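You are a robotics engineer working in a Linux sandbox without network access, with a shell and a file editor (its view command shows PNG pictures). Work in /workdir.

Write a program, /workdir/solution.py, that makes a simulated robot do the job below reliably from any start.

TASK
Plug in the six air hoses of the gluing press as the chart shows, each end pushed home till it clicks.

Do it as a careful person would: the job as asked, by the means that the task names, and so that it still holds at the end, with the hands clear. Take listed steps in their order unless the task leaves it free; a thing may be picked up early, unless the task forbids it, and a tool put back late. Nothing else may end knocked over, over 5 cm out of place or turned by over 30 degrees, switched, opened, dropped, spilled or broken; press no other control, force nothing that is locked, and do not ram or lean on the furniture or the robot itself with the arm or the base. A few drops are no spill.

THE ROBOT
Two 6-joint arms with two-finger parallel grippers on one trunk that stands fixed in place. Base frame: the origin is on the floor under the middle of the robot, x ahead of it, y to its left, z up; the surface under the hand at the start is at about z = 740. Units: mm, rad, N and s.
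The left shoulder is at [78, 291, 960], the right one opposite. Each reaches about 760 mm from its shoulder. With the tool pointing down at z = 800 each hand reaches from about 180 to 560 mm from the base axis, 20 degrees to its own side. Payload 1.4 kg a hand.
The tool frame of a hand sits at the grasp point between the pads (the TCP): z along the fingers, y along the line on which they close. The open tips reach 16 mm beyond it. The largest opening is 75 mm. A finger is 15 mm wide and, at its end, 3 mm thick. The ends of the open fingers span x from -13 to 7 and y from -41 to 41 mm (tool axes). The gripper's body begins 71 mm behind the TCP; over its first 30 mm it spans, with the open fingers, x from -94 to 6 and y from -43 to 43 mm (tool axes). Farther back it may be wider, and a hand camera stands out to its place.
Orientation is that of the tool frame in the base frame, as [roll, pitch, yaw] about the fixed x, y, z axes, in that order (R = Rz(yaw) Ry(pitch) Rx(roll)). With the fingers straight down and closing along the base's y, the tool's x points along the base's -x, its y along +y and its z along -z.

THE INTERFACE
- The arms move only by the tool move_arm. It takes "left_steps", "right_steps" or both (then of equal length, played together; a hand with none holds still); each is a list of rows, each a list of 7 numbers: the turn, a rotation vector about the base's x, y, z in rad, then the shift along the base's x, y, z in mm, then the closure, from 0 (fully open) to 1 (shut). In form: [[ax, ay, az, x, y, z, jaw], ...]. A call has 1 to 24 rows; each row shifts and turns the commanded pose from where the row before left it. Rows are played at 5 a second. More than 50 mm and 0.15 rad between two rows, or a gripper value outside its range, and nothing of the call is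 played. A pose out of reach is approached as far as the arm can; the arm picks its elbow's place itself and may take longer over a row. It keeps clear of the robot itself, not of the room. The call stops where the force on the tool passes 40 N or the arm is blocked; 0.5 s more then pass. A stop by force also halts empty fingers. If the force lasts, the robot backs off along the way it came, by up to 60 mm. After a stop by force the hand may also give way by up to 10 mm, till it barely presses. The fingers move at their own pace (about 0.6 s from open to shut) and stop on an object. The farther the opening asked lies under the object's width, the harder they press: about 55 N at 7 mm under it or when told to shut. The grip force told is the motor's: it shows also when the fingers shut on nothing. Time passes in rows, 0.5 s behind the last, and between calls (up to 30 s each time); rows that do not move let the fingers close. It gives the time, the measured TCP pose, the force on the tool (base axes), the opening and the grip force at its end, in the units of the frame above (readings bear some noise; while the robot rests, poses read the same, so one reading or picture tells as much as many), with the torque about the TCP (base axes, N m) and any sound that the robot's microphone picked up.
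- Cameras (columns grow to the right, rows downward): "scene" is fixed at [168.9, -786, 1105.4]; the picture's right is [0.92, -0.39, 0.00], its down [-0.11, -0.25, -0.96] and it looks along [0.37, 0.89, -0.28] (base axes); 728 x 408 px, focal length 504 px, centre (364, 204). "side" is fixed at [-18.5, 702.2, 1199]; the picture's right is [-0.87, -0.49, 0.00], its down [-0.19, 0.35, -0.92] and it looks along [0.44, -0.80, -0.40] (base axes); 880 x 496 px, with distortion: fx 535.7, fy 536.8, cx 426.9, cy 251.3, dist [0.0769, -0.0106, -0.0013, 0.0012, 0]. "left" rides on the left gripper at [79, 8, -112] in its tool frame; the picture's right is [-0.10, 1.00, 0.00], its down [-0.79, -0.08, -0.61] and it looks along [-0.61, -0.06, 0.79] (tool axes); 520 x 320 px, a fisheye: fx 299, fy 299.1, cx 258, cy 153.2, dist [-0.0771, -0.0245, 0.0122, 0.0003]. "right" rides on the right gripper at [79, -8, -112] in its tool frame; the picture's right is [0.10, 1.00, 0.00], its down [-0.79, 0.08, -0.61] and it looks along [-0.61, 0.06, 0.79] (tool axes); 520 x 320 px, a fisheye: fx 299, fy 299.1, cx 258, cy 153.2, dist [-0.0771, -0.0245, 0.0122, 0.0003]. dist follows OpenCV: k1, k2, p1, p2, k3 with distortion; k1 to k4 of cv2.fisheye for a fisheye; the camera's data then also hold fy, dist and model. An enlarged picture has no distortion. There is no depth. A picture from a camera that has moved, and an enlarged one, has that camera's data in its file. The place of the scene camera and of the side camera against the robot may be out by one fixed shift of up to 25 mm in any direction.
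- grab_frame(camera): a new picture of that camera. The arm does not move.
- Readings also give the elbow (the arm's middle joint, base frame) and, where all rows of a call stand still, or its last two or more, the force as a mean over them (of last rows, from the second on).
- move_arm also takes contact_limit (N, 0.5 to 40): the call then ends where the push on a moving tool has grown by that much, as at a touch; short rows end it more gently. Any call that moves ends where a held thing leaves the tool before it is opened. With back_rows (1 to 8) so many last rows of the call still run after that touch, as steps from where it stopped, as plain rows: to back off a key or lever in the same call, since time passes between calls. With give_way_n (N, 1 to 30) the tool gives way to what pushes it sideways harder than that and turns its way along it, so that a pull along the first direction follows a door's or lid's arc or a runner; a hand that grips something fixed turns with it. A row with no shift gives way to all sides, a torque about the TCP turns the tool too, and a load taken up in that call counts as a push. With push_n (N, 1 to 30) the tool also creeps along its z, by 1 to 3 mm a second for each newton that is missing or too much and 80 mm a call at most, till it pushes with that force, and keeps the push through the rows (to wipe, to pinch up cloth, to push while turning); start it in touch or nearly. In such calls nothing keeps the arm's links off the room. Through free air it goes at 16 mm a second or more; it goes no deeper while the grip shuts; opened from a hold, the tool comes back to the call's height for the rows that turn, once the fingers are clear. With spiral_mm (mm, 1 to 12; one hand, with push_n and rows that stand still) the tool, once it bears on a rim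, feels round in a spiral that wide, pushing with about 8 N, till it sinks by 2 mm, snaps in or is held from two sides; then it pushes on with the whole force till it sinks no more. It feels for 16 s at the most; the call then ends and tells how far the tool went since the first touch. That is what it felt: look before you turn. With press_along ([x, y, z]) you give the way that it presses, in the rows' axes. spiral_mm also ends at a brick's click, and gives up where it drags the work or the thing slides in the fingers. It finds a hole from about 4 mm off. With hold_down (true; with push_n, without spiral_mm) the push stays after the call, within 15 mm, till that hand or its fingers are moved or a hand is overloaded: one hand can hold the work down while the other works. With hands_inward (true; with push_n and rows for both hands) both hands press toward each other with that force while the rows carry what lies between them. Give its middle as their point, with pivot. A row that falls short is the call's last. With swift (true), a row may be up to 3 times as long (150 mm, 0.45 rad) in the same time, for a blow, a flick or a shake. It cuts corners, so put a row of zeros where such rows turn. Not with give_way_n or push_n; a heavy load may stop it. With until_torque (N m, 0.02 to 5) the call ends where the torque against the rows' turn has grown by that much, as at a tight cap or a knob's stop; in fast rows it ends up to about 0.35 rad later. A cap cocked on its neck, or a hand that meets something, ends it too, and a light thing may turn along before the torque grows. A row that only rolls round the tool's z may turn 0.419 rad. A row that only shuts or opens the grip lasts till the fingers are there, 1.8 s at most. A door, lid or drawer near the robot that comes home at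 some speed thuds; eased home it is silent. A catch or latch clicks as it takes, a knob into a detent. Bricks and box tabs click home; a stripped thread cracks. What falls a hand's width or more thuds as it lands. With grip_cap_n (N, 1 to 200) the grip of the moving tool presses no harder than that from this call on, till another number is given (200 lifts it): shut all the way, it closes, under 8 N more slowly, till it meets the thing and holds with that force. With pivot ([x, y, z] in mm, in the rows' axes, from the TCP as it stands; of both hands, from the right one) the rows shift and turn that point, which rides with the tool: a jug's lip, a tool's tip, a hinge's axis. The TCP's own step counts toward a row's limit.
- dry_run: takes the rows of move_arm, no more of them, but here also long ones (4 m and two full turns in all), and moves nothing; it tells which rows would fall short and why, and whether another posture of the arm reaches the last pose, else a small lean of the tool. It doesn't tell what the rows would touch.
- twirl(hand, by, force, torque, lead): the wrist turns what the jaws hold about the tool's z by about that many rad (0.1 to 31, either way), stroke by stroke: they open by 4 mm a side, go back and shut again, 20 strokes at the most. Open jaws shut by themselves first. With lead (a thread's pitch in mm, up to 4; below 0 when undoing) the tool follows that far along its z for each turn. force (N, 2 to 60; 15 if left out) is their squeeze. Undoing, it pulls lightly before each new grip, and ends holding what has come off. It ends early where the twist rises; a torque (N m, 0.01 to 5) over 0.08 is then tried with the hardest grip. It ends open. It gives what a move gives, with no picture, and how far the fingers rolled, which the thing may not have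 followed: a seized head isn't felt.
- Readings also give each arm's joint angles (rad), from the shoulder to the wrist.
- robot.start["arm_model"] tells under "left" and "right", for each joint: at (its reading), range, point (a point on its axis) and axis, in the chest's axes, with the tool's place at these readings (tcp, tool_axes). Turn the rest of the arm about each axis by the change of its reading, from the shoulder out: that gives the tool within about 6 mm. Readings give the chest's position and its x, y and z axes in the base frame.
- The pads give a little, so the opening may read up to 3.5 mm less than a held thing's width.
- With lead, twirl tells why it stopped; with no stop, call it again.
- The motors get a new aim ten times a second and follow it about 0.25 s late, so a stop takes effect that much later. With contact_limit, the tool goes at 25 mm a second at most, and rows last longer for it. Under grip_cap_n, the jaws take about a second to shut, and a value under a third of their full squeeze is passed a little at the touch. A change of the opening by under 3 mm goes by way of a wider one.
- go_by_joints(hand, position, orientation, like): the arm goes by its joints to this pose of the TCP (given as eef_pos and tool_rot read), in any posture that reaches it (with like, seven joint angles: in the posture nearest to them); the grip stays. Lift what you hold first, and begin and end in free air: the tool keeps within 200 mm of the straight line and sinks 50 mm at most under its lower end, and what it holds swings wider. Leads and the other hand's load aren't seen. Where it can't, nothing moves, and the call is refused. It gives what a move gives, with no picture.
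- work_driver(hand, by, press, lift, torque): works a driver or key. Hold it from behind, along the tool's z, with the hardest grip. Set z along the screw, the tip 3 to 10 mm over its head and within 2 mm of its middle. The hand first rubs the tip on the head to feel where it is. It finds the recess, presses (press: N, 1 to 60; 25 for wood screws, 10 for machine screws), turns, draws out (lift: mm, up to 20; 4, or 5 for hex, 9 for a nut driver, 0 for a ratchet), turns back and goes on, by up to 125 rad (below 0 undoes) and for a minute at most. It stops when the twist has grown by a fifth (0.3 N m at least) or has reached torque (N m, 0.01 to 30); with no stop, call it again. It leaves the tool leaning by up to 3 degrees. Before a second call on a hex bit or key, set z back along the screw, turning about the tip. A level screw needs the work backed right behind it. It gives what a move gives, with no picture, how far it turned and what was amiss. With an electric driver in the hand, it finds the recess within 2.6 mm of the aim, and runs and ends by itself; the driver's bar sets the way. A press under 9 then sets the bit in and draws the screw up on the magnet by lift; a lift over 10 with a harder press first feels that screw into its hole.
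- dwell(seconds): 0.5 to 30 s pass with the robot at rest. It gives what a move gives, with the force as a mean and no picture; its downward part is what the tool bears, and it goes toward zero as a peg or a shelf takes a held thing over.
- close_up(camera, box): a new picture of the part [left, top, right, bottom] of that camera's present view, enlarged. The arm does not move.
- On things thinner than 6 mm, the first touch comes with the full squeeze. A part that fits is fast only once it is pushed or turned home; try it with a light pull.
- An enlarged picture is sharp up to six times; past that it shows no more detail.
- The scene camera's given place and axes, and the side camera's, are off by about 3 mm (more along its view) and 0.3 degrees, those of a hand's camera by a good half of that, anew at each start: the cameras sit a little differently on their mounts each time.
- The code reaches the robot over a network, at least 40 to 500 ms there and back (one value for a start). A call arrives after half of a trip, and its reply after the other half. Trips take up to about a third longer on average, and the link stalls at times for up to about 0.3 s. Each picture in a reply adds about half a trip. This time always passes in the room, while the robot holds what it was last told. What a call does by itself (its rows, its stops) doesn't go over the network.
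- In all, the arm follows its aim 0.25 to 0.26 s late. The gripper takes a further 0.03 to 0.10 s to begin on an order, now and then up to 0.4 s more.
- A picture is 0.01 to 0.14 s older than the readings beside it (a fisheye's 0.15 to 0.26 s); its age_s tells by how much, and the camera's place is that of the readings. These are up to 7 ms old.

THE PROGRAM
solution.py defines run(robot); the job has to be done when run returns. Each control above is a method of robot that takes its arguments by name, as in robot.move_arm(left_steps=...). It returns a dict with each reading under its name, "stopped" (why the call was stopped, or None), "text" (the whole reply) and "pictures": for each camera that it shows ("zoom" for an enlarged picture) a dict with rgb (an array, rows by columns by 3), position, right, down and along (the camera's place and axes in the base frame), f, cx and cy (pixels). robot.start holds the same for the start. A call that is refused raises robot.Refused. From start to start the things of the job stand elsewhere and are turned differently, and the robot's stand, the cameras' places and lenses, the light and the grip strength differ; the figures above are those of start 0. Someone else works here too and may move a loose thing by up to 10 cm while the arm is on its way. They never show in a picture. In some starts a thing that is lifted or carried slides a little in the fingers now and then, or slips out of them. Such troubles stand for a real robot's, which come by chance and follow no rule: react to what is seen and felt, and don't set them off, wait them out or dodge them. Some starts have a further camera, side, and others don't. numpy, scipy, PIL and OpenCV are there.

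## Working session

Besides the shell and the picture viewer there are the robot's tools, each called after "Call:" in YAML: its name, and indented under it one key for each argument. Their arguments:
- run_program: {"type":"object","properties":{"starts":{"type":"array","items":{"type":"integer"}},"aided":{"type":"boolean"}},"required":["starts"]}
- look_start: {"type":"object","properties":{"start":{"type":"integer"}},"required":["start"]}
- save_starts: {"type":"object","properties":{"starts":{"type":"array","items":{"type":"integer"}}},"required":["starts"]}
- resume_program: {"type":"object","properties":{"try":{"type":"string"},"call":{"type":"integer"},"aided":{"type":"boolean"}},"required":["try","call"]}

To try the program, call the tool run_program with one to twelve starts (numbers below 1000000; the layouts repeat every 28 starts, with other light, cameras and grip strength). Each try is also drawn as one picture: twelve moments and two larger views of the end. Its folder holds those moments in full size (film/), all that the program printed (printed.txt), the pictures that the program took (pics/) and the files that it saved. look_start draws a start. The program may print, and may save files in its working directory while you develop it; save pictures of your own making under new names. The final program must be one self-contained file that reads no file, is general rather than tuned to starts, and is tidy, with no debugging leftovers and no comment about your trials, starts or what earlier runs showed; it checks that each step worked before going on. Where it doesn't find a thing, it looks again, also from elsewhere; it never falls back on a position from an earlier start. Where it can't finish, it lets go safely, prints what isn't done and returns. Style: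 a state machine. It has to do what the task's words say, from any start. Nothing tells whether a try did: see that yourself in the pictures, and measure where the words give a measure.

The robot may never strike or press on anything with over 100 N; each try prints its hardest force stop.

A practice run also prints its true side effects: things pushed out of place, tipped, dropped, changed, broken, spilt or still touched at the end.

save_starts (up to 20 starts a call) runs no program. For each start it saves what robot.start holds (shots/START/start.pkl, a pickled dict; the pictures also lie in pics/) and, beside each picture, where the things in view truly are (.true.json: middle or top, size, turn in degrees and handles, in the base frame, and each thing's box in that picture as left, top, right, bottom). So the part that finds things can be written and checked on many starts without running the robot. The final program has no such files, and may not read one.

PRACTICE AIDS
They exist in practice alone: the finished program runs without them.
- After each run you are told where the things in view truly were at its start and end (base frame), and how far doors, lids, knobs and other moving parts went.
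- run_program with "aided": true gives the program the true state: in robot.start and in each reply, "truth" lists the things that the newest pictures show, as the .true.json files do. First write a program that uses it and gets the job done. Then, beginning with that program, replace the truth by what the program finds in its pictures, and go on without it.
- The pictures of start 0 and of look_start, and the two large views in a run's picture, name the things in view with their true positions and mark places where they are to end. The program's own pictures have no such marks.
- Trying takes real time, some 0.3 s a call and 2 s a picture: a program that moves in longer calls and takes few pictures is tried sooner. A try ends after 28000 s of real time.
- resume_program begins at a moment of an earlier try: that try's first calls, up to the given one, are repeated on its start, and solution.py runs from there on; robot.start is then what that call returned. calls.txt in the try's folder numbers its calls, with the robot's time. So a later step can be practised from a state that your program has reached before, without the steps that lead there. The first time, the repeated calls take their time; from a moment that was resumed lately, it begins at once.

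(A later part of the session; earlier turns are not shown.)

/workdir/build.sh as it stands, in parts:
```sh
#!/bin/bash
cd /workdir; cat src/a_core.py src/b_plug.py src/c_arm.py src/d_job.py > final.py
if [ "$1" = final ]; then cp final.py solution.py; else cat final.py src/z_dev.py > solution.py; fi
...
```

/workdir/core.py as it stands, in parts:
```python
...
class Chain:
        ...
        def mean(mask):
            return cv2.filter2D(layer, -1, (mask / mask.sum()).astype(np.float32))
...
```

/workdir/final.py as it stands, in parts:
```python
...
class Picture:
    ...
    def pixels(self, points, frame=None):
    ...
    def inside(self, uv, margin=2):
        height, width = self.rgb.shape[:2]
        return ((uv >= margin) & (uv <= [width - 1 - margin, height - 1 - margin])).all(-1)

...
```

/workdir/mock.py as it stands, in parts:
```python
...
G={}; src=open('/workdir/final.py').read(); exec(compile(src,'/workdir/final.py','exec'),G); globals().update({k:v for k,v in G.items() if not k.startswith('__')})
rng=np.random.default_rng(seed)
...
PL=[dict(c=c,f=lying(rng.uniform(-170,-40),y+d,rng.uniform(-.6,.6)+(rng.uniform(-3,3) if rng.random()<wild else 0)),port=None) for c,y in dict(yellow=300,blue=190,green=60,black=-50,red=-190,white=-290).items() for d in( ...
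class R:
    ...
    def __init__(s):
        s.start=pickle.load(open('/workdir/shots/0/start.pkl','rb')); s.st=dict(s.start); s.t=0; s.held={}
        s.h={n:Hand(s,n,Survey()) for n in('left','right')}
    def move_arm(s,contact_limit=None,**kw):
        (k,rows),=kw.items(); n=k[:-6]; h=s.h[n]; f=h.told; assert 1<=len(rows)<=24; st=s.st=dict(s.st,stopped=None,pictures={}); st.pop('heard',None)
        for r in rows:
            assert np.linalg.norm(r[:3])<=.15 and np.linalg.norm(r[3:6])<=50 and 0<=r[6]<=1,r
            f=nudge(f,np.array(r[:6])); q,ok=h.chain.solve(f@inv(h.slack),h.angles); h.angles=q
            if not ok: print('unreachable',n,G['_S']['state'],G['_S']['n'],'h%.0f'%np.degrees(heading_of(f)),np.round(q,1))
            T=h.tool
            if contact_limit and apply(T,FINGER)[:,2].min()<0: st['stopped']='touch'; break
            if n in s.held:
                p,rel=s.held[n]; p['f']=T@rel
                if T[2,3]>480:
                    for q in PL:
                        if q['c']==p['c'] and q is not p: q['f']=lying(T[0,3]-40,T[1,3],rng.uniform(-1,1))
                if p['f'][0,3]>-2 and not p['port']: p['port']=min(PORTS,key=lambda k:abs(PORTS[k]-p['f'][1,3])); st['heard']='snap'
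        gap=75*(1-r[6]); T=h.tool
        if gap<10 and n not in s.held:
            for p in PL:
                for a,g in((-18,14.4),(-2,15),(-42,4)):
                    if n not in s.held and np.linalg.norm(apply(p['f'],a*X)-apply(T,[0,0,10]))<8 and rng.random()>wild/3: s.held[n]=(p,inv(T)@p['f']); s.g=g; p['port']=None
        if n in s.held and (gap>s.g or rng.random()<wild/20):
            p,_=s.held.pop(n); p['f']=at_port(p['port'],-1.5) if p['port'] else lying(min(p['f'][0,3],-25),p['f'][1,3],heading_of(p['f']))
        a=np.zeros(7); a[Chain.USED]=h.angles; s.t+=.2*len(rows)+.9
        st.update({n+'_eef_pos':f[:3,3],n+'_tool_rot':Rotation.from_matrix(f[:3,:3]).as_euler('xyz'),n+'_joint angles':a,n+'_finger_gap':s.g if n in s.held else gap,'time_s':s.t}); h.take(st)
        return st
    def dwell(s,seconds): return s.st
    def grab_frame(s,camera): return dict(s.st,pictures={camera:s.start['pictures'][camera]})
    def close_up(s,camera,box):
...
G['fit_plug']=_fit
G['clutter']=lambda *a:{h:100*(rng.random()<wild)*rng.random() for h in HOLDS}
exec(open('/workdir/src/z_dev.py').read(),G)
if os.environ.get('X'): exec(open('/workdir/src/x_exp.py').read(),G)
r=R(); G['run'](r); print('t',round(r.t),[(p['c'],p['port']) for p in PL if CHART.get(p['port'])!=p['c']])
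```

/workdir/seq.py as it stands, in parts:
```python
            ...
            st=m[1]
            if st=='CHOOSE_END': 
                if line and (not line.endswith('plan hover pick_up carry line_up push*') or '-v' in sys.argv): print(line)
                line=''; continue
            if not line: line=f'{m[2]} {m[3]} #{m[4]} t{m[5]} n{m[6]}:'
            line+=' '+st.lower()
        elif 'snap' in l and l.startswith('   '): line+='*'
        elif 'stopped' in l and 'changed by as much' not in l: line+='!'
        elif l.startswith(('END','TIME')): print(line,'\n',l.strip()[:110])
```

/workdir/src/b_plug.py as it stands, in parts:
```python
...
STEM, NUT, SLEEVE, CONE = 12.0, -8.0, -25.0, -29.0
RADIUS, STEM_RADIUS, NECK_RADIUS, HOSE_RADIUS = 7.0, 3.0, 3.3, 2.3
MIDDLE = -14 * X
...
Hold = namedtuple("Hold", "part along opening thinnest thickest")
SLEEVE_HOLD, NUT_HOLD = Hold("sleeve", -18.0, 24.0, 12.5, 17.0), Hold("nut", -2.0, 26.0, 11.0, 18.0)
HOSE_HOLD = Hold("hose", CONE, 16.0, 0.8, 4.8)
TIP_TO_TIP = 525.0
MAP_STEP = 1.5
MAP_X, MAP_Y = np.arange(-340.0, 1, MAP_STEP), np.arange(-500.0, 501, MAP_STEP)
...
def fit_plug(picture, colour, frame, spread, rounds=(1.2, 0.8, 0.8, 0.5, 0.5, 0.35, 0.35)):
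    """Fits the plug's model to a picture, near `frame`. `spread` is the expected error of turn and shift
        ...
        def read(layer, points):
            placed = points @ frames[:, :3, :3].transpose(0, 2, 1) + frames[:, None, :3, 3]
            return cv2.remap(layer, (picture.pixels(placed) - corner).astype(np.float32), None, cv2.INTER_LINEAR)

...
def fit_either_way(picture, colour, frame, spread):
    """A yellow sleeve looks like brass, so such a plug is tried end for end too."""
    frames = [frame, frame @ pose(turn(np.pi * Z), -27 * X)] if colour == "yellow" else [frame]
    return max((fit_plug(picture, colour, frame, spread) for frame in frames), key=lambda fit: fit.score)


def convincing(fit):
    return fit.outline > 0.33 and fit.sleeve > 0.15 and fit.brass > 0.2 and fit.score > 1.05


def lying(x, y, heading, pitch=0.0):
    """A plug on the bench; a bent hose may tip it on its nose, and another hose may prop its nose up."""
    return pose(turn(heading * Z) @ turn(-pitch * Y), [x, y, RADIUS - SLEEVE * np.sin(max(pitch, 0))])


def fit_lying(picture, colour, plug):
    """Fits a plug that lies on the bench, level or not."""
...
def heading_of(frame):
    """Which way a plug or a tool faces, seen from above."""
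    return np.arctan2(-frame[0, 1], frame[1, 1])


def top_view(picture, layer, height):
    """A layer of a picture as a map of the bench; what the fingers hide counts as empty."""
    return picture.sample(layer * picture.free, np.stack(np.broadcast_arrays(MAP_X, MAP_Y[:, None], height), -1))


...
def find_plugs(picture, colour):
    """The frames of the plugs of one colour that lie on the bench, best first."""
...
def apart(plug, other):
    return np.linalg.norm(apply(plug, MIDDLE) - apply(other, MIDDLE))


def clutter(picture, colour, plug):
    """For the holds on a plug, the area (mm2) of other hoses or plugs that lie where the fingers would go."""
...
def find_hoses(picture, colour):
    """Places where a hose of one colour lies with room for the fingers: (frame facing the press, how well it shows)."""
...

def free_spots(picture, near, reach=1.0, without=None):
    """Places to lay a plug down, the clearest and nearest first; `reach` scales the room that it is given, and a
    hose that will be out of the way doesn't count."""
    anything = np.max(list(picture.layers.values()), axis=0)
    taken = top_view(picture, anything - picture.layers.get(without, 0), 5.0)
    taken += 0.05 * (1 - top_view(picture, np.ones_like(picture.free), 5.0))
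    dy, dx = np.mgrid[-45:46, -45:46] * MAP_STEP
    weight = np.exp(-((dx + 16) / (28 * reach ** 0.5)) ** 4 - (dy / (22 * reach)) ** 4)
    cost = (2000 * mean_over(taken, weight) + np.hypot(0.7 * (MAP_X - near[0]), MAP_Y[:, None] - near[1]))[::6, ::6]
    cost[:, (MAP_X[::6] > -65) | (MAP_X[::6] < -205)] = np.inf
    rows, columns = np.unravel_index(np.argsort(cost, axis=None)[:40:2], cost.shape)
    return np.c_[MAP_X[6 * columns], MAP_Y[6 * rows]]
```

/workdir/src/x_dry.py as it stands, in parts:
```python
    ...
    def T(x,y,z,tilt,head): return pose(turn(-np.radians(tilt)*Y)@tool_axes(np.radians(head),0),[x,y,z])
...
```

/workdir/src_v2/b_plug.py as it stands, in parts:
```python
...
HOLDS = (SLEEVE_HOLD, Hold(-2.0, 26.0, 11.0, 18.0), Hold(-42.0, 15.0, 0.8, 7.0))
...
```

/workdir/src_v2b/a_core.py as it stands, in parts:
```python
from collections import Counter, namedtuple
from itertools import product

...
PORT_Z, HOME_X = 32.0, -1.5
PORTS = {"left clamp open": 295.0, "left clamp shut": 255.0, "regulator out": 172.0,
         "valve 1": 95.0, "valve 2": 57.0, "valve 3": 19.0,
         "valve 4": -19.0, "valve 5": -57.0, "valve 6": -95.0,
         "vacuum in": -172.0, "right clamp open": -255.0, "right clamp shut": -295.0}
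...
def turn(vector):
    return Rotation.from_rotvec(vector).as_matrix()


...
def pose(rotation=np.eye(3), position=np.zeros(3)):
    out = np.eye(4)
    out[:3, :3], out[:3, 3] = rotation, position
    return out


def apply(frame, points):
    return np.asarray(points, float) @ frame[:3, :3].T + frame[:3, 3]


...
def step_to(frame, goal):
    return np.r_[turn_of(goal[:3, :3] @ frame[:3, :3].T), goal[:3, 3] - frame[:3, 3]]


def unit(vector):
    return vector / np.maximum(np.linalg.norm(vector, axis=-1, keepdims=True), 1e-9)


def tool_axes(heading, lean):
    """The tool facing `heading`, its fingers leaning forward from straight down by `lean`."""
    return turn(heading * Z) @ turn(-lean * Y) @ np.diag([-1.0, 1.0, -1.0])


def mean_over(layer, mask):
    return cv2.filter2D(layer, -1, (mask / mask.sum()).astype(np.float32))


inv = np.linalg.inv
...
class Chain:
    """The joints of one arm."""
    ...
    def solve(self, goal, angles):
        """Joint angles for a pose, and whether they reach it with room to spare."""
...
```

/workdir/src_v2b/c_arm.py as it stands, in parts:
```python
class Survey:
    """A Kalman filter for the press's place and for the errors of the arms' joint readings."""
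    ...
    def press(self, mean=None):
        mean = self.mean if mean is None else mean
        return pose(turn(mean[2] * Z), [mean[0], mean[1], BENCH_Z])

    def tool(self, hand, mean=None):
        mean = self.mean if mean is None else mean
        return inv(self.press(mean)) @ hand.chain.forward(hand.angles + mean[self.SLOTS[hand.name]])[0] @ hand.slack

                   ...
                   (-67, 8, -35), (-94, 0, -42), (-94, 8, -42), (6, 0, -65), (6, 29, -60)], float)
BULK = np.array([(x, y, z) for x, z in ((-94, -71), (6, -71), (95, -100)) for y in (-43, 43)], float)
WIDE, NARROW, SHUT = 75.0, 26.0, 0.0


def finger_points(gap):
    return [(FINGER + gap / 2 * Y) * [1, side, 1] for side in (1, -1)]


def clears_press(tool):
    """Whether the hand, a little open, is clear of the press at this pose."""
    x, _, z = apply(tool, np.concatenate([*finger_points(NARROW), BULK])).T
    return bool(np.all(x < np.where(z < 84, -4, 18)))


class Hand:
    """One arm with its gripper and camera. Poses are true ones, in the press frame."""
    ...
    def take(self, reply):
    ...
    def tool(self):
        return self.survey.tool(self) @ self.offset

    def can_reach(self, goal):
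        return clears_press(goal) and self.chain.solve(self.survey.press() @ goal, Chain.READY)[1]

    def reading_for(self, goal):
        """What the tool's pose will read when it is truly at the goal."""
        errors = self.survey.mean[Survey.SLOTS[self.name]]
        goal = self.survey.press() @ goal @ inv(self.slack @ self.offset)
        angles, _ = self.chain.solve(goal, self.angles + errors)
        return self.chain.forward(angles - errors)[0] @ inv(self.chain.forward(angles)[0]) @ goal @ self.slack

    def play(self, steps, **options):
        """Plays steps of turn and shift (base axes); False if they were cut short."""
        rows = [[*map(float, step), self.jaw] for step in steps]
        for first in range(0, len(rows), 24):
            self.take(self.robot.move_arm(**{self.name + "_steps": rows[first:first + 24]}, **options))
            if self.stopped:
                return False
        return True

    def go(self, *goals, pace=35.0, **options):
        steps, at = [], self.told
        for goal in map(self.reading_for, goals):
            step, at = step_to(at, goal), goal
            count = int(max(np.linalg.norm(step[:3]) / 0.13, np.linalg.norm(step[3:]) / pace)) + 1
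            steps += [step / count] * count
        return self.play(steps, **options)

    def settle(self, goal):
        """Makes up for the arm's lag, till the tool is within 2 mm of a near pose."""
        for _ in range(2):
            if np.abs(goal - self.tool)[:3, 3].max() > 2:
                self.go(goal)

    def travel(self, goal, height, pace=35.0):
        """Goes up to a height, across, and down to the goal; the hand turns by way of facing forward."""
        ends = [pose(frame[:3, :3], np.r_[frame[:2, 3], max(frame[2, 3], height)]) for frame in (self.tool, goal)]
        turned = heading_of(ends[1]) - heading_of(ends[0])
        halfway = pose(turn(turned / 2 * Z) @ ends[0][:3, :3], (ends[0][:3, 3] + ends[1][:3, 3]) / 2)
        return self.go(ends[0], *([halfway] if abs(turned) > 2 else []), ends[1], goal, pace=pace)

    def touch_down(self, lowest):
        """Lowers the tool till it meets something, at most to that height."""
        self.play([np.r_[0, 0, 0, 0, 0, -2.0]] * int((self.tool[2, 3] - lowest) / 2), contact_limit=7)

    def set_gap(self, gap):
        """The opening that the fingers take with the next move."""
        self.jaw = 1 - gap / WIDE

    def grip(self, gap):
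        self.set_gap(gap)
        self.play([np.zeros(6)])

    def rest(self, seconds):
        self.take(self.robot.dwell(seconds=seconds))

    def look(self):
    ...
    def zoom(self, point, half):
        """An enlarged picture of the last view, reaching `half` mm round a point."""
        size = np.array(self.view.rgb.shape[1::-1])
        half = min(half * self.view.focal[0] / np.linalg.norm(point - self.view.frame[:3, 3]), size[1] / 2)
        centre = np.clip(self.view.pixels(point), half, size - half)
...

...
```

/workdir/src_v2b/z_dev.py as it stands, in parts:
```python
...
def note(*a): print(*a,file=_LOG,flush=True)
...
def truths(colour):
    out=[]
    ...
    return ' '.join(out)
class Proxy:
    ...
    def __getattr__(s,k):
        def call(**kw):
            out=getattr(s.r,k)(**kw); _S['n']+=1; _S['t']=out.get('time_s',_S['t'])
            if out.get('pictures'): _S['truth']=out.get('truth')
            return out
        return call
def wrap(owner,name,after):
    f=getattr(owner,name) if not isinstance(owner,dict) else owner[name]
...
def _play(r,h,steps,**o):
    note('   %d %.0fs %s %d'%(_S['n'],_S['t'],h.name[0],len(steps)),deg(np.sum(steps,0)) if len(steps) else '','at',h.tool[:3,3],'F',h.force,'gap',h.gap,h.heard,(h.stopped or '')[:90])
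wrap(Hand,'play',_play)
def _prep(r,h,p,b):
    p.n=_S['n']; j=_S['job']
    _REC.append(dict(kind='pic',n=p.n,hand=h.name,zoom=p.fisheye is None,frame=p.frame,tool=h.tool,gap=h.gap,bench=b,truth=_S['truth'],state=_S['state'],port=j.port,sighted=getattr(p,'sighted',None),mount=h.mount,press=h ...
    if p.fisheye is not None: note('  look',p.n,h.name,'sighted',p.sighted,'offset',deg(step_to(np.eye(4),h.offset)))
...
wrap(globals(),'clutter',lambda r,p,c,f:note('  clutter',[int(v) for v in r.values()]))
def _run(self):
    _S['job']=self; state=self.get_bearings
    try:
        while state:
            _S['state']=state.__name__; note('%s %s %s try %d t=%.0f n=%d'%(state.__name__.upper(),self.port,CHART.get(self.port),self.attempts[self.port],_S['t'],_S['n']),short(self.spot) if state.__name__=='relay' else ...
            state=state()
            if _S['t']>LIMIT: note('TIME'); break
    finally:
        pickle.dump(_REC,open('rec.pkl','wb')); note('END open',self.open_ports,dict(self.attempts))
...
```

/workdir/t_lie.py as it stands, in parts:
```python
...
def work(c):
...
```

```bash
cd /workdir; python3 - <<'E'
s=open('src/b_plug.py').read()
a=s.index('def free_spots')
s=s[:a]+'''def free_spots(picture, near):
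    """Places to lay a plug down, the clearest and nearest first."""
    taken = top_view(picture, np.max(list(picture.layers.values()), axis=0), 5.0)
    taken += 0.05 * (1 - top_view(picture, np.ones_like(picture.free), 5.0))
    dy, dx = np.mgrid[-45:46, -45:46] * MAP_STEP
    weight = np.exp(-((dx + 16) / 28) ** 4 - (dy / 22) ** 4)
    cost = (2000 * mean_over(taken, weight) + np.hypot(0.7 * (MAP_X - near[0]), MAP_Y[:, None] - near[1]))[::6, ::6]
    cost[:, (MAP_X[::6] > -65) | (MAP_X[::6] < -165)] = np.inf
    rows, columns = np.unravel_index(np.argsort(cost, axis=None)[:40:8], cost.shape)
    return np.c_[MAP_X[6 * columns], MAP_Y[6 * rows]]
'''
s=s.replace('Hold("hose", CONE, 16.0, 0.8, 4.8)','Hold("hose", 0.0, 16.0, 0.8, 4.8)')
open('src/b_plug.py','w').write(s)

s=open('src/c_arm.py').read()
s=s.replace('''BULK = np.array([(x, y, z) for x, z in ((-94, -71), (6, -71), (95, -100)) for y in (-43, 43)], float)
WIDE, NARROW, SHUT = 75.0, 26.0, 0.0
''','''BULK = np.array([(x, side * y, z) for x, y, z in ((-94, 43, -71), (6, 43, -71), (95, 15, -100)) for side in (1, -1)], float)
WIDE, NARROW, SHUT = 75.0, 26.0, 0.0
# The room that the robot's own stand and shoulders take, in the base frame.
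STAND_X, STAND_Z, SHOULDERS_X = 197.0, 860.0, 150.0
''')
s=s.replace('''    """Whether the hand, a little open, is clear of the press at this pose."""
    x, _, z = apply(tool, np.concatenate([*finger_points(NARROW), BULK])).T
    return bool(np.all(x < np.where(z < 84, -4, 18)))
''','''    """Whether the hand, a little open, is clear of the press and the bench at this pose."""
    x, _, z = apply(tool, np.concatenate([*finger_points(NARROW), BULK])).T
    return bool(np.all(x < np.where(z < 84, -4, 18)) and z[-len(BULK):].min() > 15)
''')
a=s.index('    def can_reach'); b=s.index('    def reading_for')
s=s[:a]+'''    def overlap(self, goal):
        """How far the hand at this pose would be too near the robot itself."""
        x, _, z = apply(self.survey.press() @ goal, BULK).T
        return max(np.max(np.where(z < STAND_Z, STAND_X, SHOULDERS_X) - x), 0.0)

    def kept_clear(self, goal):
        return pose(position=self.overlap(goal) * X) @ goal

    def can_reach(self, goal, leeway=0.0):
        """Whether the tool gets to this pose, or to one at most `leeway` ahead of it."""
        return (self.overlap(goal) <= leeway and clears_press(goal)
                and self.chain.solve(self.survey.press() @ self.kept_clear(goal), Chain.READY)[1])

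'''+s[b:]
a=s.index('    def play'); b=s.index('    def settle')
s=s[:a]+'''    def play(self, steps, **options):
        """Plays steps of turn and shift (base axes); False if they were stopped or the tool fell far short."""
        for first in range(0, len(steps), 24):
            batch = steps[first:first + 24]
            aim = self.told[:3, 3] + np.sum(batch, axis=0)[3:]
            rows = [[*map(float, step), self.jaw] for step in batch]
            self.take(self.robot.move_arm(**{self.name + "_steps": rows}, **options))
            if self.stopped or np.linalg.norm(aim - self.told[:3, 3]) > 28:
                return False
        return True

    def go(self, *goals, pace=35.0, **options):
        steps, at = [], self.told
        for goal in goals:
            goal = self.reading_for(self.kept_clear(goal))
            step, at = step_to(at, goal), goal
            count = int(max(np.linalg.norm(step[:3]) / 0.13, np.linalg.norm(step[3:]) / pace)) + 1
            steps += [step / count] * count
        return self.play(steps, **options)

'''+s[b:]
a=s.index('    def travel'); b=s.index('    def touch_down')
s=s[:a]+'''    def travel(self, goal, height, **options):
        """Goes up to a height, across, and down to the goal; the hand turns by way of facing forward."""
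        ends = [pose(frame[:3, :3], np.r_[frame[:2, 3], max(frame[2, 3], height)]) for frame in (self.tool, goal)]
        turned = heading_of(ends[1]) - heading_of(ends[0])
        halfway = pose(turn(turned / 2 * Z) @ ends[0][:3, :3], (ends[0][:3, 3] + ends[1][:3, 3]) / 2)
        return self.go(ends[0], *([halfway] if abs(turned) > 2 else []), ends[1], goal, **options)

    def get_to(self, goal, height):
        """Travels with empty fingers; where the straight way fails, it goes by a roomy pose on its own side."""
        if self.travel(goal, height):
            return True
        roomy = pose(tool_axes(0, 0.4), [-150, 200 * self.side, 200])
        self.go(pose(position=[15 if self.tool[0, 3] < -150 else -15, 0, 25]) @ self.tool)
        if not self.travel(roomy, height) and self.tool[2, 3] > 120:
            target = self.reading_for(roomy)
            self.take(self.robot.go_by_joints(
                hand=self.name, position=target[:3, 3].tolist(), like=np.insert(Chain.READY, 2, 0).tolist(),
                orientation=Rotation.from_matrix(target[:3, :3]).as_euler("xyz").tolist()))
        return self.travel(goal, height)

'''+s[b:]
open('src/c_arm.py','w').write(s)
E
cat > src/d_job.py <<'E'


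# The chart, in the order of work. The hoses that change sides come last, when the others can't be dragged along.
CHART = {"black": ("valve 6", "vacuum in"), "blue": ("valve 1", "regulator out"),
         "green": ("valve 3", "left clamp open"), "white": ("valve 4", "right clamp open"),
         "red": ("valve 2", "left clamp shut"), "yellow": ("valve 5", "right clamp shut")}
COLOUR_AT = {port: colour for colour, ports in CHART.items() for port in ports}
LEAN, BACK_LEAN = np.radians(40), np.radians(-10)
TRAVEL_Z, HANGING_Z = 100.0, 490.0
# A lifted hose is laid down along this line: plugs between the two middle valves, its bight curving to one side.
LAYING_LINE = np.array([(-90.0, 0), (-160, 0), (-225, 10), (-275, 60), (-285, 130)])
LAYING_TURN = np.radians([0, 0, 10, 40, 55])
ATTEMPTS, LIFTS, INSPECTIONS = 20, 4, 5
Grasp = namedtuple("Grasp", "hold lean flip")
PUSHING = Grasp(SLEEVE_HOLD, LEAN, 0.0)
Loose = namedtuple("Loose", "frame score clutter view")


def ahead(frame, by):
    return frame @ pose(position=by * X)


def raised(frame, by):
    return pose(position=by * Z) @ frame


def grip_on(plug, grasp=PUSHING):
    """The tool's pose with its fingertips round a plug or its hose, as deep as the plug's underside."""
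    axes = tool_axes(grasp.flip, grasp.lean)
    depth = 16 + 6 * np.tan(grasp.lean) - RADIUS / np.cos(grasp.lean)
    return plug @ pose(axes, grasp.hold.along * X - depth * axes[:, 2])


def at_port(port, x, aside=0.0, rise=0.0):
    return pose(position=[x, PORTS[port] + aside, PORT_Z + rise])


def facing(x, y, z, lean):
    return pose(tool_axes(0, lean), [x, y, z])


def above(grip):
    """The tool's pose for a close look before a grip."""
    return raised(grip @ pose(position=-15 * Z), 40)


def can_take(hand, plug, grasp=PUSHING):
    return hand.can_reach(grip_on(plug, grasp)) and hand.can_reach(above(grip_on(plug, grasp)), leeway=12)


def vantage(x, y):
    """The tool's pose that shows a place on the bench between the open fingers."""
    return facing(np.clip(x - 90, -275, -150), y, 185, 0.1)


def dangling(hand, x, y, z, turned=0.0):
    """The tool's pose with a hose hanging down on both sides of its fingers; the higher, the more it must lean."""
    return pose(turn(-0.0037 * max(z - 100, 0) * Y) @ tool_axes(hand.side * (turned - np.pi / 2), 0), [x, y, z])


def way_up(hand, place):
    x, y = place[:2, 3]
    return [dangling(hand, x + forward, y, z) for forward, z in ((0, 190), (20, 340), (45, HANGING_Z))]


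def way_down(hand, length):
    """The tool's poses that lay a hanging hose down like a rope."""
    run = np.r_[0, np.cumsum(np.linalg.norm(np.diff(LAYING_LINE, axis=0), axis=1))]
    heights = np.interp(run, [0, run[-1]], [length, 28])
    return [dangling(hand, x, -hand.side * y, z, turned) for (x, y), z, turned in zip(LAYING_LINE, heights, LAYING_TURN)]


class Job:
    """The state machine: each state is a method that returns the next one."""

    def __init__(self, robot):
        survey = Survey()
        self.robot = robot
        self.hands = [Hand(robot, name, survey) for name in ("left", "right")]
        self.hand = self.hands[0]
        self.plugged = set()
        self.hints = {colour: [] for colour in CHART}
        self.lifted_at = {colour: [] for colour in CHART}
        self.attempts, self.snags, self.searches = Counter(), Counter(), Counter()
        self.relays, self.holds_tried, self.doubts = Counter(), Counter(), Counter()
        self.inspections = self.misses = 0
        self.colour = self.port = self.found = self.loose = None
        self.plug = self.grasp = self.errand = self.spot = self.held = self.aimed = None

    def run(self):
        state, refusals = self.get_bearings, 0
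        while state:
            try:
                state = state()
            except self.robot.Refused as refusal:
                print(f"A call was refused: {refusal}")
                refusals += 1
                state = self.let_go if refusals < 8 else None
        for port in PORTS:
            if port not in self.plugged:
                print(f"Not done: the {COLOUR_AT[port]} hose is not plugged into {port}.")

    # ---- helpers

    def open_ports(self, colour):
        return sorted(set(CHART[colour]) - self.plugged, key=PORTS.get)

    @property
    def gently(self):
        """Options for a move with a hose in tow; the pull allowed grows when it keeps catching."""
        return {"contact_limit": min(12 + 3 * self.snags[self.colour], 27), "pace": 35}

    def holding(self):
        return self.grasp.hold.thinnest < self.hand.gap < self.grasp.hold.thickest

    def park(self, hand):
        if hand.tool[1, 3] * hand.side < 370 or hand.tool[2, 3] < 200:
            hand.get_to(facing(-250, 400 * hand.side, 220, 0.2), 150)

    def use(self, hand):
        self.park(self.hands[hand.side > 0])
        self.hand = hand
        return hand

    def look_at(self, x, y):
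        """A picture of the bench round a place, by the hand in use if that is near enough."""
        near_enough = y * self.hand.side > -70 and self.hand.can_reach(vantage(x, y), leeway=10)
        hand = self.use(self.hand if near_enough else self.hands[int(y < 0)])
        hand.set_gap(WIDE)
        hand.get_to(vantage(x, y), TRAVEL_Z)
        return hand.look()

    def examine(self, plug):
        """A plug of the last view, checked in an enlarged picture; None if it isn't one."""
        picture = self.hand.zoom(apply(plug, MIDDLE), 48)
        fit = fit_either_way(picture, self.colour, plug, [0, 0, .1, 2.5, 2, 0])
        if convincing(fit):
            return Loose(fit.frame, fit.score, clutter(picture, self.colour, fit.frame), self.hand.view)

    def needs_lifting(self):
        """Whether a hose with two loose ends must be drawn out from among the others before it is plugged in."""
        lifts = len(self.lifted_at[self.colour])
        side = np.sign(PORTS[CHART[self.colour][0]])
        spans = [sorted(map(PORTS.get, ports)) for colour, ports in CHART.items() if not self.open_ports(colour)]
        ys = [loose.frame[1, 3] for loose in self.found]
        enclosed = any(low + 15 < y < high - 15 for low, high in spans for y in ys)
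        return lifts < LIFTS and (any(side * y < -110 for y in ys) or len(ys) < 2 - (lifts > 1)
                                  or (enclosed and not lifts) or self.relays[self.port] >= 3)

    def withdraw(self):
        """Opens the fingers a little and draws them back and up."""
        hand = self.hand
        hand.grip(max(hand.gap + 9, 15))
        back = raised(hand.tool @ pose(position=-20 * Z), 10)
        hand.go(back, raised(back, 40))

    # ---- states

    def get_bearings(self):
        """Each hand looks over its half of the bench, which places the press and the plugs."""
        for y in (230, 90, -90, -230):
            picture = self.look_at(-130, y)
            for colour, plugs in self.hints.items():
                plugs += [plug for plug in find_plugs(picture, colour) if all(apart(plug, other) > 20 for other in plugs)]
        return self.choose_hose

    def choose_hose(self):
        """Takes the next hose with a loose end; one that gives trouble is put off."""
        colours = [colour for colour in CHART if self.open_ports(colour) and self.attempts[colour] < ATTEMPTS]
        if not colours:
            return self.inspect
        self.colour = min(colours, key=lambda colour: 2 * self.attempts[colour] // ATTEMPTS)
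        self.attempts[self.colour] += 1
        return self.find_ends

    def find_ends(self):
        """Looks for the hose's loose plugs: first where they were seen last, then elsewhere."""
        ports = self.open_ports(self.colour)
        centre = np.median([plug[:2, 3] for plug in self.hints[self.colour]] or [(-110, PORTS[ports[0]])], axis=0)
        elsewhere = sorted(product((-80, -210), (340, 200, 60, -60, -200, -340)),
                           key=lambda place: np.linalg.norm(place - centre))
        found = []
        for count, place in enumerate([centre] + elsewhere):
            for plug in find_plugs(self.look_at(*place), self.colour):
                if all(apart(plug, other.frame) > 12 for other in found):
                    found += filter(None, [self.examine(plug)])
            if len(found) >= len(ports) or (found and count >= 3):
                break
        self.found = sorted(sorted(found, key=lambda loose: -loose.score)[:len(ports)], key=lambda loose: loose.frame[1, 3])
        if found:
            self.hints[self.colour] = [loose.frame for loose in self.found]
        return self.choose_end

    def choose_end(self):
        """The plug with the longer way goes first, so that the hose doesn't come to lie on its own other plug."""
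        ports = self.open_ports(self.colour)
        middle = np.mean([loose.frame[1, 3] for loose in self.found] or [0])
        self.port = max(ports, key=lambda port: abs(PORTS[port] - middle))
        if len(ports) == 2 and self.needs_lifting():
            return self.plan_lift
        if not self.found:
            self.searches[self.colour] += 1
            self.attempts[self.colour] += 2
            return self.inspect if self.searches[self.colour] % 2 else self.plan_fishing
        self.loose = self.found[-1 if self.port == ports[-1] else 0]
        return self.plan

    def plan(self):
        """Sends a clear plug straight to its port, if a hand reaches both."""
        plug, port_y = self.loose.frame, PORTS[self.port]
        pushers = [hand for hand in self.hands if port_y * hand.side > -60 and can_take(hand, plug)]
        if not pushers or self.loose.clutter[SLEEVE_HOLD] > 18 * 2 ** self.relays[self.port]:
            return self.plan_relay
        self.use(max(pushers, key=lambda hand: hand.side * (port_y + 2 * plug[1, 3])))
        self.plug, self.grasp, self.errand = plug, PUSHING, self.carry
        return self.hover

    def plan_relay(self):
        """A plug that is hemmed in or out of reach is first moved to a free spot, by itself or by its hose."""
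        plug = self.loose.frame
        options = [(area + 12 * (hold is NUT_HOLD), plug, hold) for hold, area in self.loose.clutter.items()]
        for place, _ in find_hoses(self.loose.view, self.colour):
            way = apply(plug, CONE * X) - place[:3, 3]
            if place[:3, 0] @ way < 0:
                place = place @ pose(turn(np.pi * Z))
            length = np.linalg.norm(way) - CONE
            if 42 < length < 120 and min(place[:3, 0] @ unit(way), plug[:3, 0] @ unit(way)) > 0.85:
                options.append((15 + 0.25 * length, ahead(place, length), HOSE_HOLD._replace(along=-length)))
        options.sort(key=lambda option: option[0] + 60 * self.holds_tried[self.port, option[2].part])
        return self.choose_way([option[1:] for option in options], plug[:2, 3])

    def plan_fishing(self):
        """A plug that doesn't show is drawn into view by its hose, taken far from the end that is plugged in."""
        port_y = PORTS[next(port for port in CHART[self.colour] if port != self.port)]
        places = [place for aside in (-130, 0, 130) for place, _ in
                  find_hoses(self.look_at(-190, np.clip(port_y + aside, -380, 380)), self.colour)]
        places.sort(key=lambda place: -np.hypot(place[0, 3], place[1, 3] - port_y))
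        options = [(ahead(place, 100), HOSE_HOLD._replace(along=-100.0)) for place in places[:15]]
        return self.choose_way(options, (-100, (port_y + PORTS[self.port]) / 2))

    def choose_way(self, options, place):
        """Chooses a hand, a grasp and a free spot near a place, from where the plug can go to its port."""
        x, y = place
        port_y = PORTS[self.port]
        if abs(port_y) > 60 and y * np.sign(port_y) < -30:
            y = 20 * np.sign(port_y)
        near = np.array([np.clip(x, -140, -100), np.clip(y, -350, 350)])
        spots = free_spots(self.look_at(*near), near)
        movers = sorted(self.hands, key=lambda hand: -hand.side * place[1])
        ways = [(plug, Grasp(hold, lean, flip), hand) for plug, hold in options
                for lean, flip, hand in product((LEAN, LEAN / 2, BACK_LEAN), (0.0, np.pi), movers)]
        ways = list(islice((way for way in ways if can_take(way[2], *way[:2])), 16))
        for heading, (plug, grasp, hand), spot in product((0, 0.5, -0.5, 1.0, -1.0, 1.6, -1.6), ways, spots):
            if can_take(hand, lying(*spot, heading), grasp):
                self.use(hand)
                self.plug, self.grasp, self.spot, self.errand = plug, grasp, lying(*spot, heading), self.relay
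                return self.hover
        return self.choose_hose

    def plan_lift(self):
        """Chooses a clear place to lift the hose by: far from its plugs, and behind the hoses that are plugged in."""
        plugs = self.hints[self.colour] or [lying(-100, 0, 0)]
        tried, places = self.lifted_at[self.colour], []
        middle = np.mean([apply(plug, -140 * X)[1] for plug in plugs])

        def length_to(place):
            return min(min(np.linalg.norm(apply(plug, STEM * X) - place[:3, 3]) for plug in plugs), TIP_TO_TIP / 2)

        def merit(place, shown):
            return (length_to(place) - 1.5 * max(place[0, 3] + 260, 0) + 40 * shown
                    - 100 * sum(apart(place, other) < 35 for other in tried))

        side = np.sign(PORTS[self.port])
        for aside in (0, -110, 110):
            places += find_hoses(self.look_at(-190, np.clip(middle + aside, -380, 380)), self.colour)
            if any(merit(*place) > 130 for place in places):
                break
        places.sort(key=lambda place: -merit(*place))
        for (place, _), hand, flip in product(places[:20], sorted(self.hands, key=lambda hand: hand.side * side), (0.0, np.pi)):
            grasp = Grasp(HOSE_HOLD, BACK_LEAN, flip)
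            if (length_to(place) > 50 and -2.0 < hand.side * heading_of(grip_on(place, grasp)) < 1.2 and can_take(hand, place, grasp)
                    and all(hand.can_reach(goal, leeway=40) for goal in way_up(hand, place))):
                self.use(hand)
                self.plug, self.grasp, self.errand = place, grasp, self.lift
                self.hanging = TIP_TO_TIP - max(length_to(place), 120)
                return self.hover
        tried.append(plugs[0])
        return self.choose_end

    def hover(self):
        """Looks again from close by at what is to be gripped, in case it has been moved."""
        hand, hold = self.hand, self.grasp.hold
        hand.set_gap(NARROW + 10)
        if not hand.get_to(above(grip_on(self.plug, self.grasp)), TRAVEL_Z):
            return self.choose_hose
        picture = hand.look()
        if hold.part == "hose":
            seen = hose_near(picture, self.colour, ahead(self.plug, hold.along))
            seen = None if seen is None else ahead(seen, -hold.along)
        else:
            fit = fit_lying(hand.zoom(apply(self.plug, MIDDLE), 40), self.colour, self.plug)
            seen = fit.frame if convincing(fit) else None
        if seen is None:
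            self.doubts[self.colour] += 1
            return self.choose_hose if self.doubts[self.colour] % 3 else self.pick_up
        if hand.can_reach(grip_on(seen, self.grasp), leeway=8):
            self.plug = seen
        return self.pick_up

    def pick_up(self):
        """Grips, and draws the plug back so that a hose that lies on its front slides off."""
        hand, hold = self.hand, self.grasp.hold
        goal = grip_on(self.plug, self.grasp)
        self.holds_tried[self.port, hold.part] += 1
        hand.set_gap(hold.opening)
        if not hand.go(raised(goal, 30), raised(goal, 16), pace=15):
            return self.choose_hose
        hand.settle(raised(goal, 16))
        hand.touch_down(goal[2, 3] - (7 if apply(self.plug, hold.along * X)[2] < RADIUS + 2 else 1))
        hand.grip(SHUT)
        if not self.holding():
            self.withdraw()
            return self.choose_hose
        short = apply(inv(self.plug), goal[:3, 3]) - apply(inv(self.plug), hand.tool[:3, 3])
        self.held = inv(goal) @ self.plug @ pose(position=short * [1, 0, 1])
        self.hints[self.colour] = [plug for plug in self.hints[self.colour] if apart(plug, self.plug) > 20]
        drawn = pose(position=max(hold.along - STEM, -54) * unit(self.plug[:3, 0] * [1, 1, 0])) @ hand.tool
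        hand.go(raised(drawn, 5), raised(drawn, 35), pace=15)
        self.misses = 0
        return self.errand

    def relay(self):
        """Lays the plug down on the chosen spot so that the hose trails straight behind it."""
        self.relays[self.port] += 1
        hanging = max(CONE - self.grasp.hold.along, 0)
        over = raised(ahead(self.spot, min(hanging - 50, 20)) @ inv(self.held), 25 + hanging)
        if not (self.hand.travel(over, 70 + hanging, **self.gently)
                and self.hand.go(raised(self.spot @ inv(self.held), 10), **self.gently)):
            self.snags[self.colour] += 1
        return self.let_go

    def let_go(self):
        """Sets down what the fingers hold."""
        hand = self.hand
        if self.held is not None:
            plug = hand.tool @ self.held
            if self.holding():
                plug = lying(min(plug[0, 3], -60), plug[1, 3], heading_of(plug))
                goal = plug @ inv(self.held)
                if hand.tool[2, 3] > goal[2, 3] + 25 or hand.tool[0, 3] > goal[0, 3] + 10:
                    hand.go(raised(goal, min(hand.tool[2, 3] - goal[2, 3], 100)), raised(goal, 20), pace=20)
                hand.touch_down(goal[2, 3] - 3)
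            self.hints[self.colour].append(plug)
            self.held = None
            self.withdraw()
        return self.choose_hose

    def lift(self):
        """Draws the hose up from under the others till it hangs free; where it catches, it gives slack and tries
        again from the side."""
        hand, catches = self.hand, 0
        self.lifted_at[self.colour].append(self.plug)
        self.relays.clear()
        path = way_up(hand, self.plug) + [dangling(hand, *LAYING_LINE[0], HANGING_Z)]
        while path and self.holding():
            if hand.go(path[0], **self.gently) and np.linalg.norm((hand.kept_clear(path[0]) - hand.tool)[:3, 3]) < 14:
                path.pop(0)
                continue
            catches += 1
            if catches > 3:
                self.snags[self.colour] += 1
                hand.go(dangling(hand, *self.plug[:2, 3], 150), pace=20)
                return self.let_go
            x, y, z = hand.tool[:3, 3]
            hand.go(dangling(hand, x, y, max(z - 70, 50)), dangling(hand, x, y + 40 * (-1) ** catches, max(z - 50, 60)))
        return self.let_go if path else self.lay_down

    def lay_down(self):
        self.hand.rest(2)
        self.hints[self.colour] = [lying(-140, 0, 0)]
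        if not self.hand.go(*way_down(self.hand, self.hanging), pace=14):
            return self.let_go
        self.held = None
        self.withdraw()
        return self.choose_hose

    def carry(self):
        """Brings the plug before its port; a long way is taken high, so that the hose sweeps nothing along."""
        hand, goal = self.hand, at_port(self.port, -45, rise=8) @ inv(self.held)
        height = np.clip(0.6 * abs(goal[1, 3] - hand.tool[1, 3]), 70, 150)
        if hand.travel(goal, height, **self.gently) and self.holding():
            return self.line_up
        self.snags[self.colour] += self.holding()
        return self.let_go

    def line_up(self):
        """Measures how the plug sits in the fingers; one that sits badly is laid down and taken anew."""
        hand = self.hand
        if not (hand.go(at_port(self.port, -29, rise=1) @ inv(self.held)) and self.holding()):
            return self.let_go
        hand.look()
        expected = hand.tool @ self.held
        fit = fit_plug(hand.zoom(apply(expected, MIDDLE), 22), self.colour, expected, [.25, .04, .02, 1.5, 1.5, 2.5])
        tilt = (inv(expected) @ fit.frame)[2, 0]
        if self.misses >= 3 or ((abs(tilt) > 0.13 or fit.brass < 0.08) and self.relays[self.port] < 3):
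            return self.take_anew
        tip = apply(fit.frame, MIDDLE) + (STEM * X - MIDDLE) @ expected[:3, :3].T + 26 * (tilt - np.clip(tilt, -.05, .05)) * Z
        self.aimed = ahead(inv(hand.tool) @ pose(expected[:3, :3], tip), -STEM)
        return self.push

    def take_anew(self):
        near = np.array([-110, PORTS[self.port]])
        self.hand.go(at_port(self.port, -50, rise=20) @ inv(self.held))
        self.hand.travel(vantage(*near) @ pose(turn(0.3 * Y)), TRAVEL_Z, **self.gently)
        self.spot = lying(*free_spots(self.hand.look(), near)[0], 0)
        return self.relay

    def push(self):
        """Steers the plug along the port's axis in short steps, making up for the arm's give, till it clicks."""
        hand = self.hand
        start, forward = hand.told, hand.survey.press()[:3, 0]
        aside, rise = (0.0, 0.8, -0.8)[self.misses], 1.0
        commanded, depth = np.zeros(6), (hand.tool @ self.aimed)[0, 3]
        for count in range(18):
            step = step_to(hand.told, hand.reading_for(at_port(self.port, depth, aside, rise) @ inv(self.aimed)))
            step *= 0.55 if count and depth < -14 else 0.9
            step[3:] += 4.5 * forward
            commanded += step
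            went_on = hand.play([step / 2] * 2)
            lag = commanded - step_to(start, hand.told)
            clicked = "snap" in hand.heard or "click" in hand.heard
            depth, _, height = (hand.tool @ self.aimed)[:3, 3]
            missed = depth < -10 and (lag[3:] @ forward > 17 or (depth > -16 and height < PORT_Z - 3.5))
            if clicked or missed or not went_on or lag[3:] @ forward > 40:
                break
        if went_on:
            hand.play([-lag / 4] * 4)
        if clicked:
            self.plugged.add(self.port)
            self.held = None
            self.withdraw()
            return self.choose_hose
        self.misses += 1
        hand.go(pose(position=-22 * X) @ hand.tool, pace=10)
        return self.line_up

    def inspect(self):
        """Checks every port: a plug that stands out is pushed in anew, one that is missing is fetched again."""
        self.inspections += 1
        proud = []
        ports = list(PORTS)[::self.hand.side]
        for group in (ports[first:first + 3] for first in range(0, 12, 3)):
            view = self.look_at(-60, np.mean([PORTS[port] for port in group]))
            for port in group:
                picture = self.hand.zoom(apply(at_port(port, HOME_X - 1), MIDDLE), 32)
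                fit = max((fit_plug(picture, COLOUR_AT[port], at_port(port, x), [.25, .01, .01, 2, .7, .5]) for x in (-2, -8)),
                          key=lambda fit: fit.score)
                if convincing(fit) and fit.frame[0, 3] > HOME_X - 1.8:
                    self.plugged.add(port)
                    continue
                if port in self.plugged:
                    self.plugged.remove(port)
                    self.hints[COLOUR_AT[port]] = []
                if convincing(fit):
                    proud.append((port, Loose(at_port(port, fit.frame[0, 3]), fit.score, {SLEEVE_HOLD: 0}, view)))
        if self.inspections >= INSPECTIONS:
            return self.finish
        if proud:
            self.port, self.loose = proud[0]
            self.colour = COLOUR_AT[self.port]
            return self.plan
        unfinished = any(self.open_ports(colour) and self.attempts[colour] < ATTEMPTS for colour in CHART)
        return self.choose_hose if unfinished else self.finish

    def finish(self):
        self.park(self.hand)


def run(robot):
    Job(robot).run()
E
python3 - <<'E'
s=open('/workdir/src/a_core.py').read().replace("from itertools import product","from itertools import islice, product"); open('/workdir/src/a_core.py','w').write(s)
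s=open('/workdir/src/b_plug.py').read()
s=s.replace('''def free_spots(''','''def hose_near(picture, colour, frame):
    """The clear place on a hose that is nearest to an expected one, or None."""
    places = [place if place[:3, 0] @ frame[:3, 0] > 0 else place @ pose(turn(np.pi * Z))
              for place, _ in find_hoses(picture, colour)]
    places = [place for place in places if place[:3, 0] @ frame[:3, 0] > 0.85 and np.linalg.norm((place - frame)[:3, 3]) < 22]
    return min(places, key=lambda place: np.linalg.norm((place - frame)[:3, 3]), default=None)


def free_spots(''')
open('/workdir/src/b_plug.py','w').write(s)
E
grep -n "def fit_lying" -A12 src/b_plug.py | head -5
```

```text
163:def fit_lying(picture, colour, plug):
164-    """Fits a plug that lies on the bench, level or not."""
165-    flat = fit_plug(picture, colour, lying(*plug[:2, 3], heading_of(plug)), [0, 0, .05, 2.5, 2.5, 0])
166-    tipped = max((fit_plug(picture, colour, lying(*plug[:2, 3], heading_of(plug), pitch), [.25, .04, .08, 4, 3, 1])
167-                  for pitch in (-0.33, -0.17, 0.17)), key=lambda fit: fit.score)
```

```bash
cd /workdir; python3 - <<'E'
s=open('src/c_arm.py').read()
a=s.index('        if not self.travel(roomy, height) and'); b=s.index('        return self.travel(goal, height)\n\n    def touch_down')
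s=s[:a]+"        self.travel(roomy, height)\n"+s[b:]
open('src/c_arm.py','w').write(s)
s=open('src/d_job.py').read()
s=s.replace('''        else:
            fit = fit_lying(''','''        elif self.plug[2, 3] > PORT_Z - 5:
            seen = self.plug
        else:
            fit = fit_lying(''')
s=s.replace("self.errand = self.spot = self.held","self.errand = self.spot = self.hanging = self.held")
s=s.replace("[(-90.0, 0), (-160, 0), (-225, 10), (-275, 60), (-285, 130)]","[(-100.0, 0), (-165, 0), (-230, 10), (-278, 60), (-285, 130)]")
s=s.replace(''', "pace": 35}''','}')
open('src/d_job.py','w').write(s)

s=open('src/z_dev.py').read()
s=s.replace("port=j.port,","port=j.port,colour=j.colour,")
s=s.replace("            if out.get('pictures'): _S['truth']=out.get('truth')\n","""            if out.get('pictures'): _S['truth']=out.get('truth')
            odd={a:b for a,b in out.items() if not a.startswith(('left_','right_','chest')) and a not in('time_s','stopped','text','pictures','truth','heard')}
            if odd and k=='move_arm': note('   ODD',str(odd)[:300])
""")
s=s.replace("h.heard,(h.stopped or '')[:90])","h.heard,(h.stopped or '')[:60],'' if r or h.stopped else 'SHORT')")
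a=s.index("def _run(self):")
s=s[:a]+'''wrap(globals(),'find_hoses',lambda r,p,c:note('  hoses',p.n,c,len(r)))
def _shot(job):
    c='side' if 'side' in job.robot.start['pictures'] else 'scene'
    job.robot.grab_frame(camera=c); note('  shot',_S['n'],c,truths(job.colour))
def _run(self):
    _S['job']=self; state=self.get_bearings
    try:
        while state:
            name=_S['state']=state.__name__
            note('%s %s %s try %d t=%.0f n=%d'%(name.upper(),self.port,self.colour,self.attempts[self.colour],_S['t'],_S['n']),short(self.spot) if name=='relay' else '%s %.0f lean %.0f flip %.0f %s %s %s'%(self.grasp.hold.part,self.grasp.hold.along,np.degrees(self.grasp.lean),self.grasp.flip,self.hand.name,short(self.plug),self.errand.__name__) if name=='hover' else self.hanging if name=='lift' else '')
            if name=='lay_down': _shot(self)
            state=state()
            if _S['t']>LIMIT: note('TIME'); break
    finally:
        pickle.dump(_REC,open('rec.pkl','wb')); note('END open',[p for p in PORTS if p not in self.plugged],dict(self.attempts))
Job.run=_run
LIMIT=1400
def run(robot):
    Job(Proxy(robot)).run()
'''
open('src/z_dev.py','w').write(s)

s=open('mock.py').read()
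s=s.replace("for a,g in((-18,14.4),(-2,15),(-42,4)):","for a,g in[(-18,14.4),(-2,15)]+[(-a,3) for a in range(45,260,5)]:")
s=s.replace("p,rel=s.held[n]; p['f']=T@rel\n","p,rel=s.held[n]; p['f']=T@rel; s.high=s.high or T[2,3]>480\n")
a=s.index("                if T[2,3]>480:"); b=s.index("                if p['f'][0,3]>-2")
s=s[:a]+s[b:]
s=s.replace("if p['f'][0,3]>-2 and not p['port']:","if s.g>10 and p['f'][0,3]>-2 and not p['port']:")
s=s.replace("s.held={}","s.held={}; s.high=False")
s=s.replace("        a=np.zeros(7);","""            if s.high:
                for k,q in enumerate(q for q in PL if q['c']==p['c']): q['f']=lying(-130-k*rng.uniform(0,130),70*k-35,rng.uniform(-.3,.3))
            s.high=False
        a=np.zeros(7);""")
s=s.replace("G['clutter']=lambda *a:{h:100*(rng.random()<wild)*rng.random() for h in HOLDS}","""G['clutter']=lambda *a:{h:100*(rng.random()<wild)*rng.random() for h in (SLEEVE_HOLD,NUT_HOLD)}
G['find_hoses']=lambda p,c:[(f if f[0,0]>0 else f@pose(turn(np.pi*Z)),.8) for q in PL if q['c']==c and not q['port'] for a in range(50,250,10) for f in [ahead(q['f'],-a)] if p.inside(p.pixels(f[:3,3]),15) and -330<f[0,3]<-40]""")
s=s.replace("if CHART.get(p['port'])!=p['c']","if COLOUR_AT.get(p['port'])!=p['c']")
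s=s.replace("def grab_frame(s,camera): return dict(s.st,pictures={camera:s.start['pictures'][camera]})","def grab_frame(s,camera): return dict(s.st,pictures={camera:s.start['pictures'].get(camera)})")
s=s.replace("            T=h.tool\n            if contact_limit","            T=h.tool\n            if h.overlap(T)>16: print('body',n,G['_S']['state'],G['_S']['n'],round(h.overlap(T)))\n            if contact_limit")
open('mock.py','w').write(s)
s=open('seq.py').read().replace("line.endswith('plan hover pick_up carry line_up push*')","line.endswith('find_ends choose_end plan hover pick_up carry line_up push*')").replace("st=='CHOOSE_END'","st=='CHOOSE_HOSE'").replace("if not line: line=f'{m[2]} {m[3]} #{m[4]} t{m[5]} n{m[6]}:'","if not line: line=f'{m[3]} #{m[4]} t{m[5]} n{m[6]}:'").replace("            line+=' '+st.lower()","            line+=' '+st.lower()+('('+l.split('n='+m[6])[1].split()[0]+')' if st=='HOVER' and ' sleeve' not in l else '')").replace("        elif 'stopped' in l and 'changed by as much' not in l: line+='!'","        elif l.startswith('   ') and 'SHORT' in l and not line.endswith(('push','push*')): line+='<'\n        elif l.startswith('   ') and 'stopped' in l and not line.endswith(('pick_up','let_go')): line+='!'\n        if l.startswith('   ') and ' pop' in l: line+='POP'\n        if 0: pass")
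s=s.replace("if line and (not","line=line.replace('  ',' ')\n                if line and (not").replace("print(line)\n","print(line.replace('find_ends choose_end ','').replace('hover pick_up','grip'))\n")
open('seq.py','w').write(s)
E
./build.sh; time python3 mock.py 0; python3 seq.py tmp/mock
```

```text
t 539 []
== tmp/mock
None #0 t0 n0: get_bearings
red #1 t261 n234: plan_lift hover(hose) pick_up lift lay_down
red #2 t298 n259: plan plan_relay grip relay let_go
yellow #1 t389 n336: plan_lift hover(hose) pick_up lift lay_down
yellow #3 t464 n390: plan plan_relay grip relay let_go
yellow #4 t521 n438: inspect finish 
 END open [] {'black': 2, 'blue': 2, 'green': 2, 'white': 2, 'red': 4, 'yellow': 4}
real	0m2.754s
user	0m2.883s
sys	0m0.048s
```

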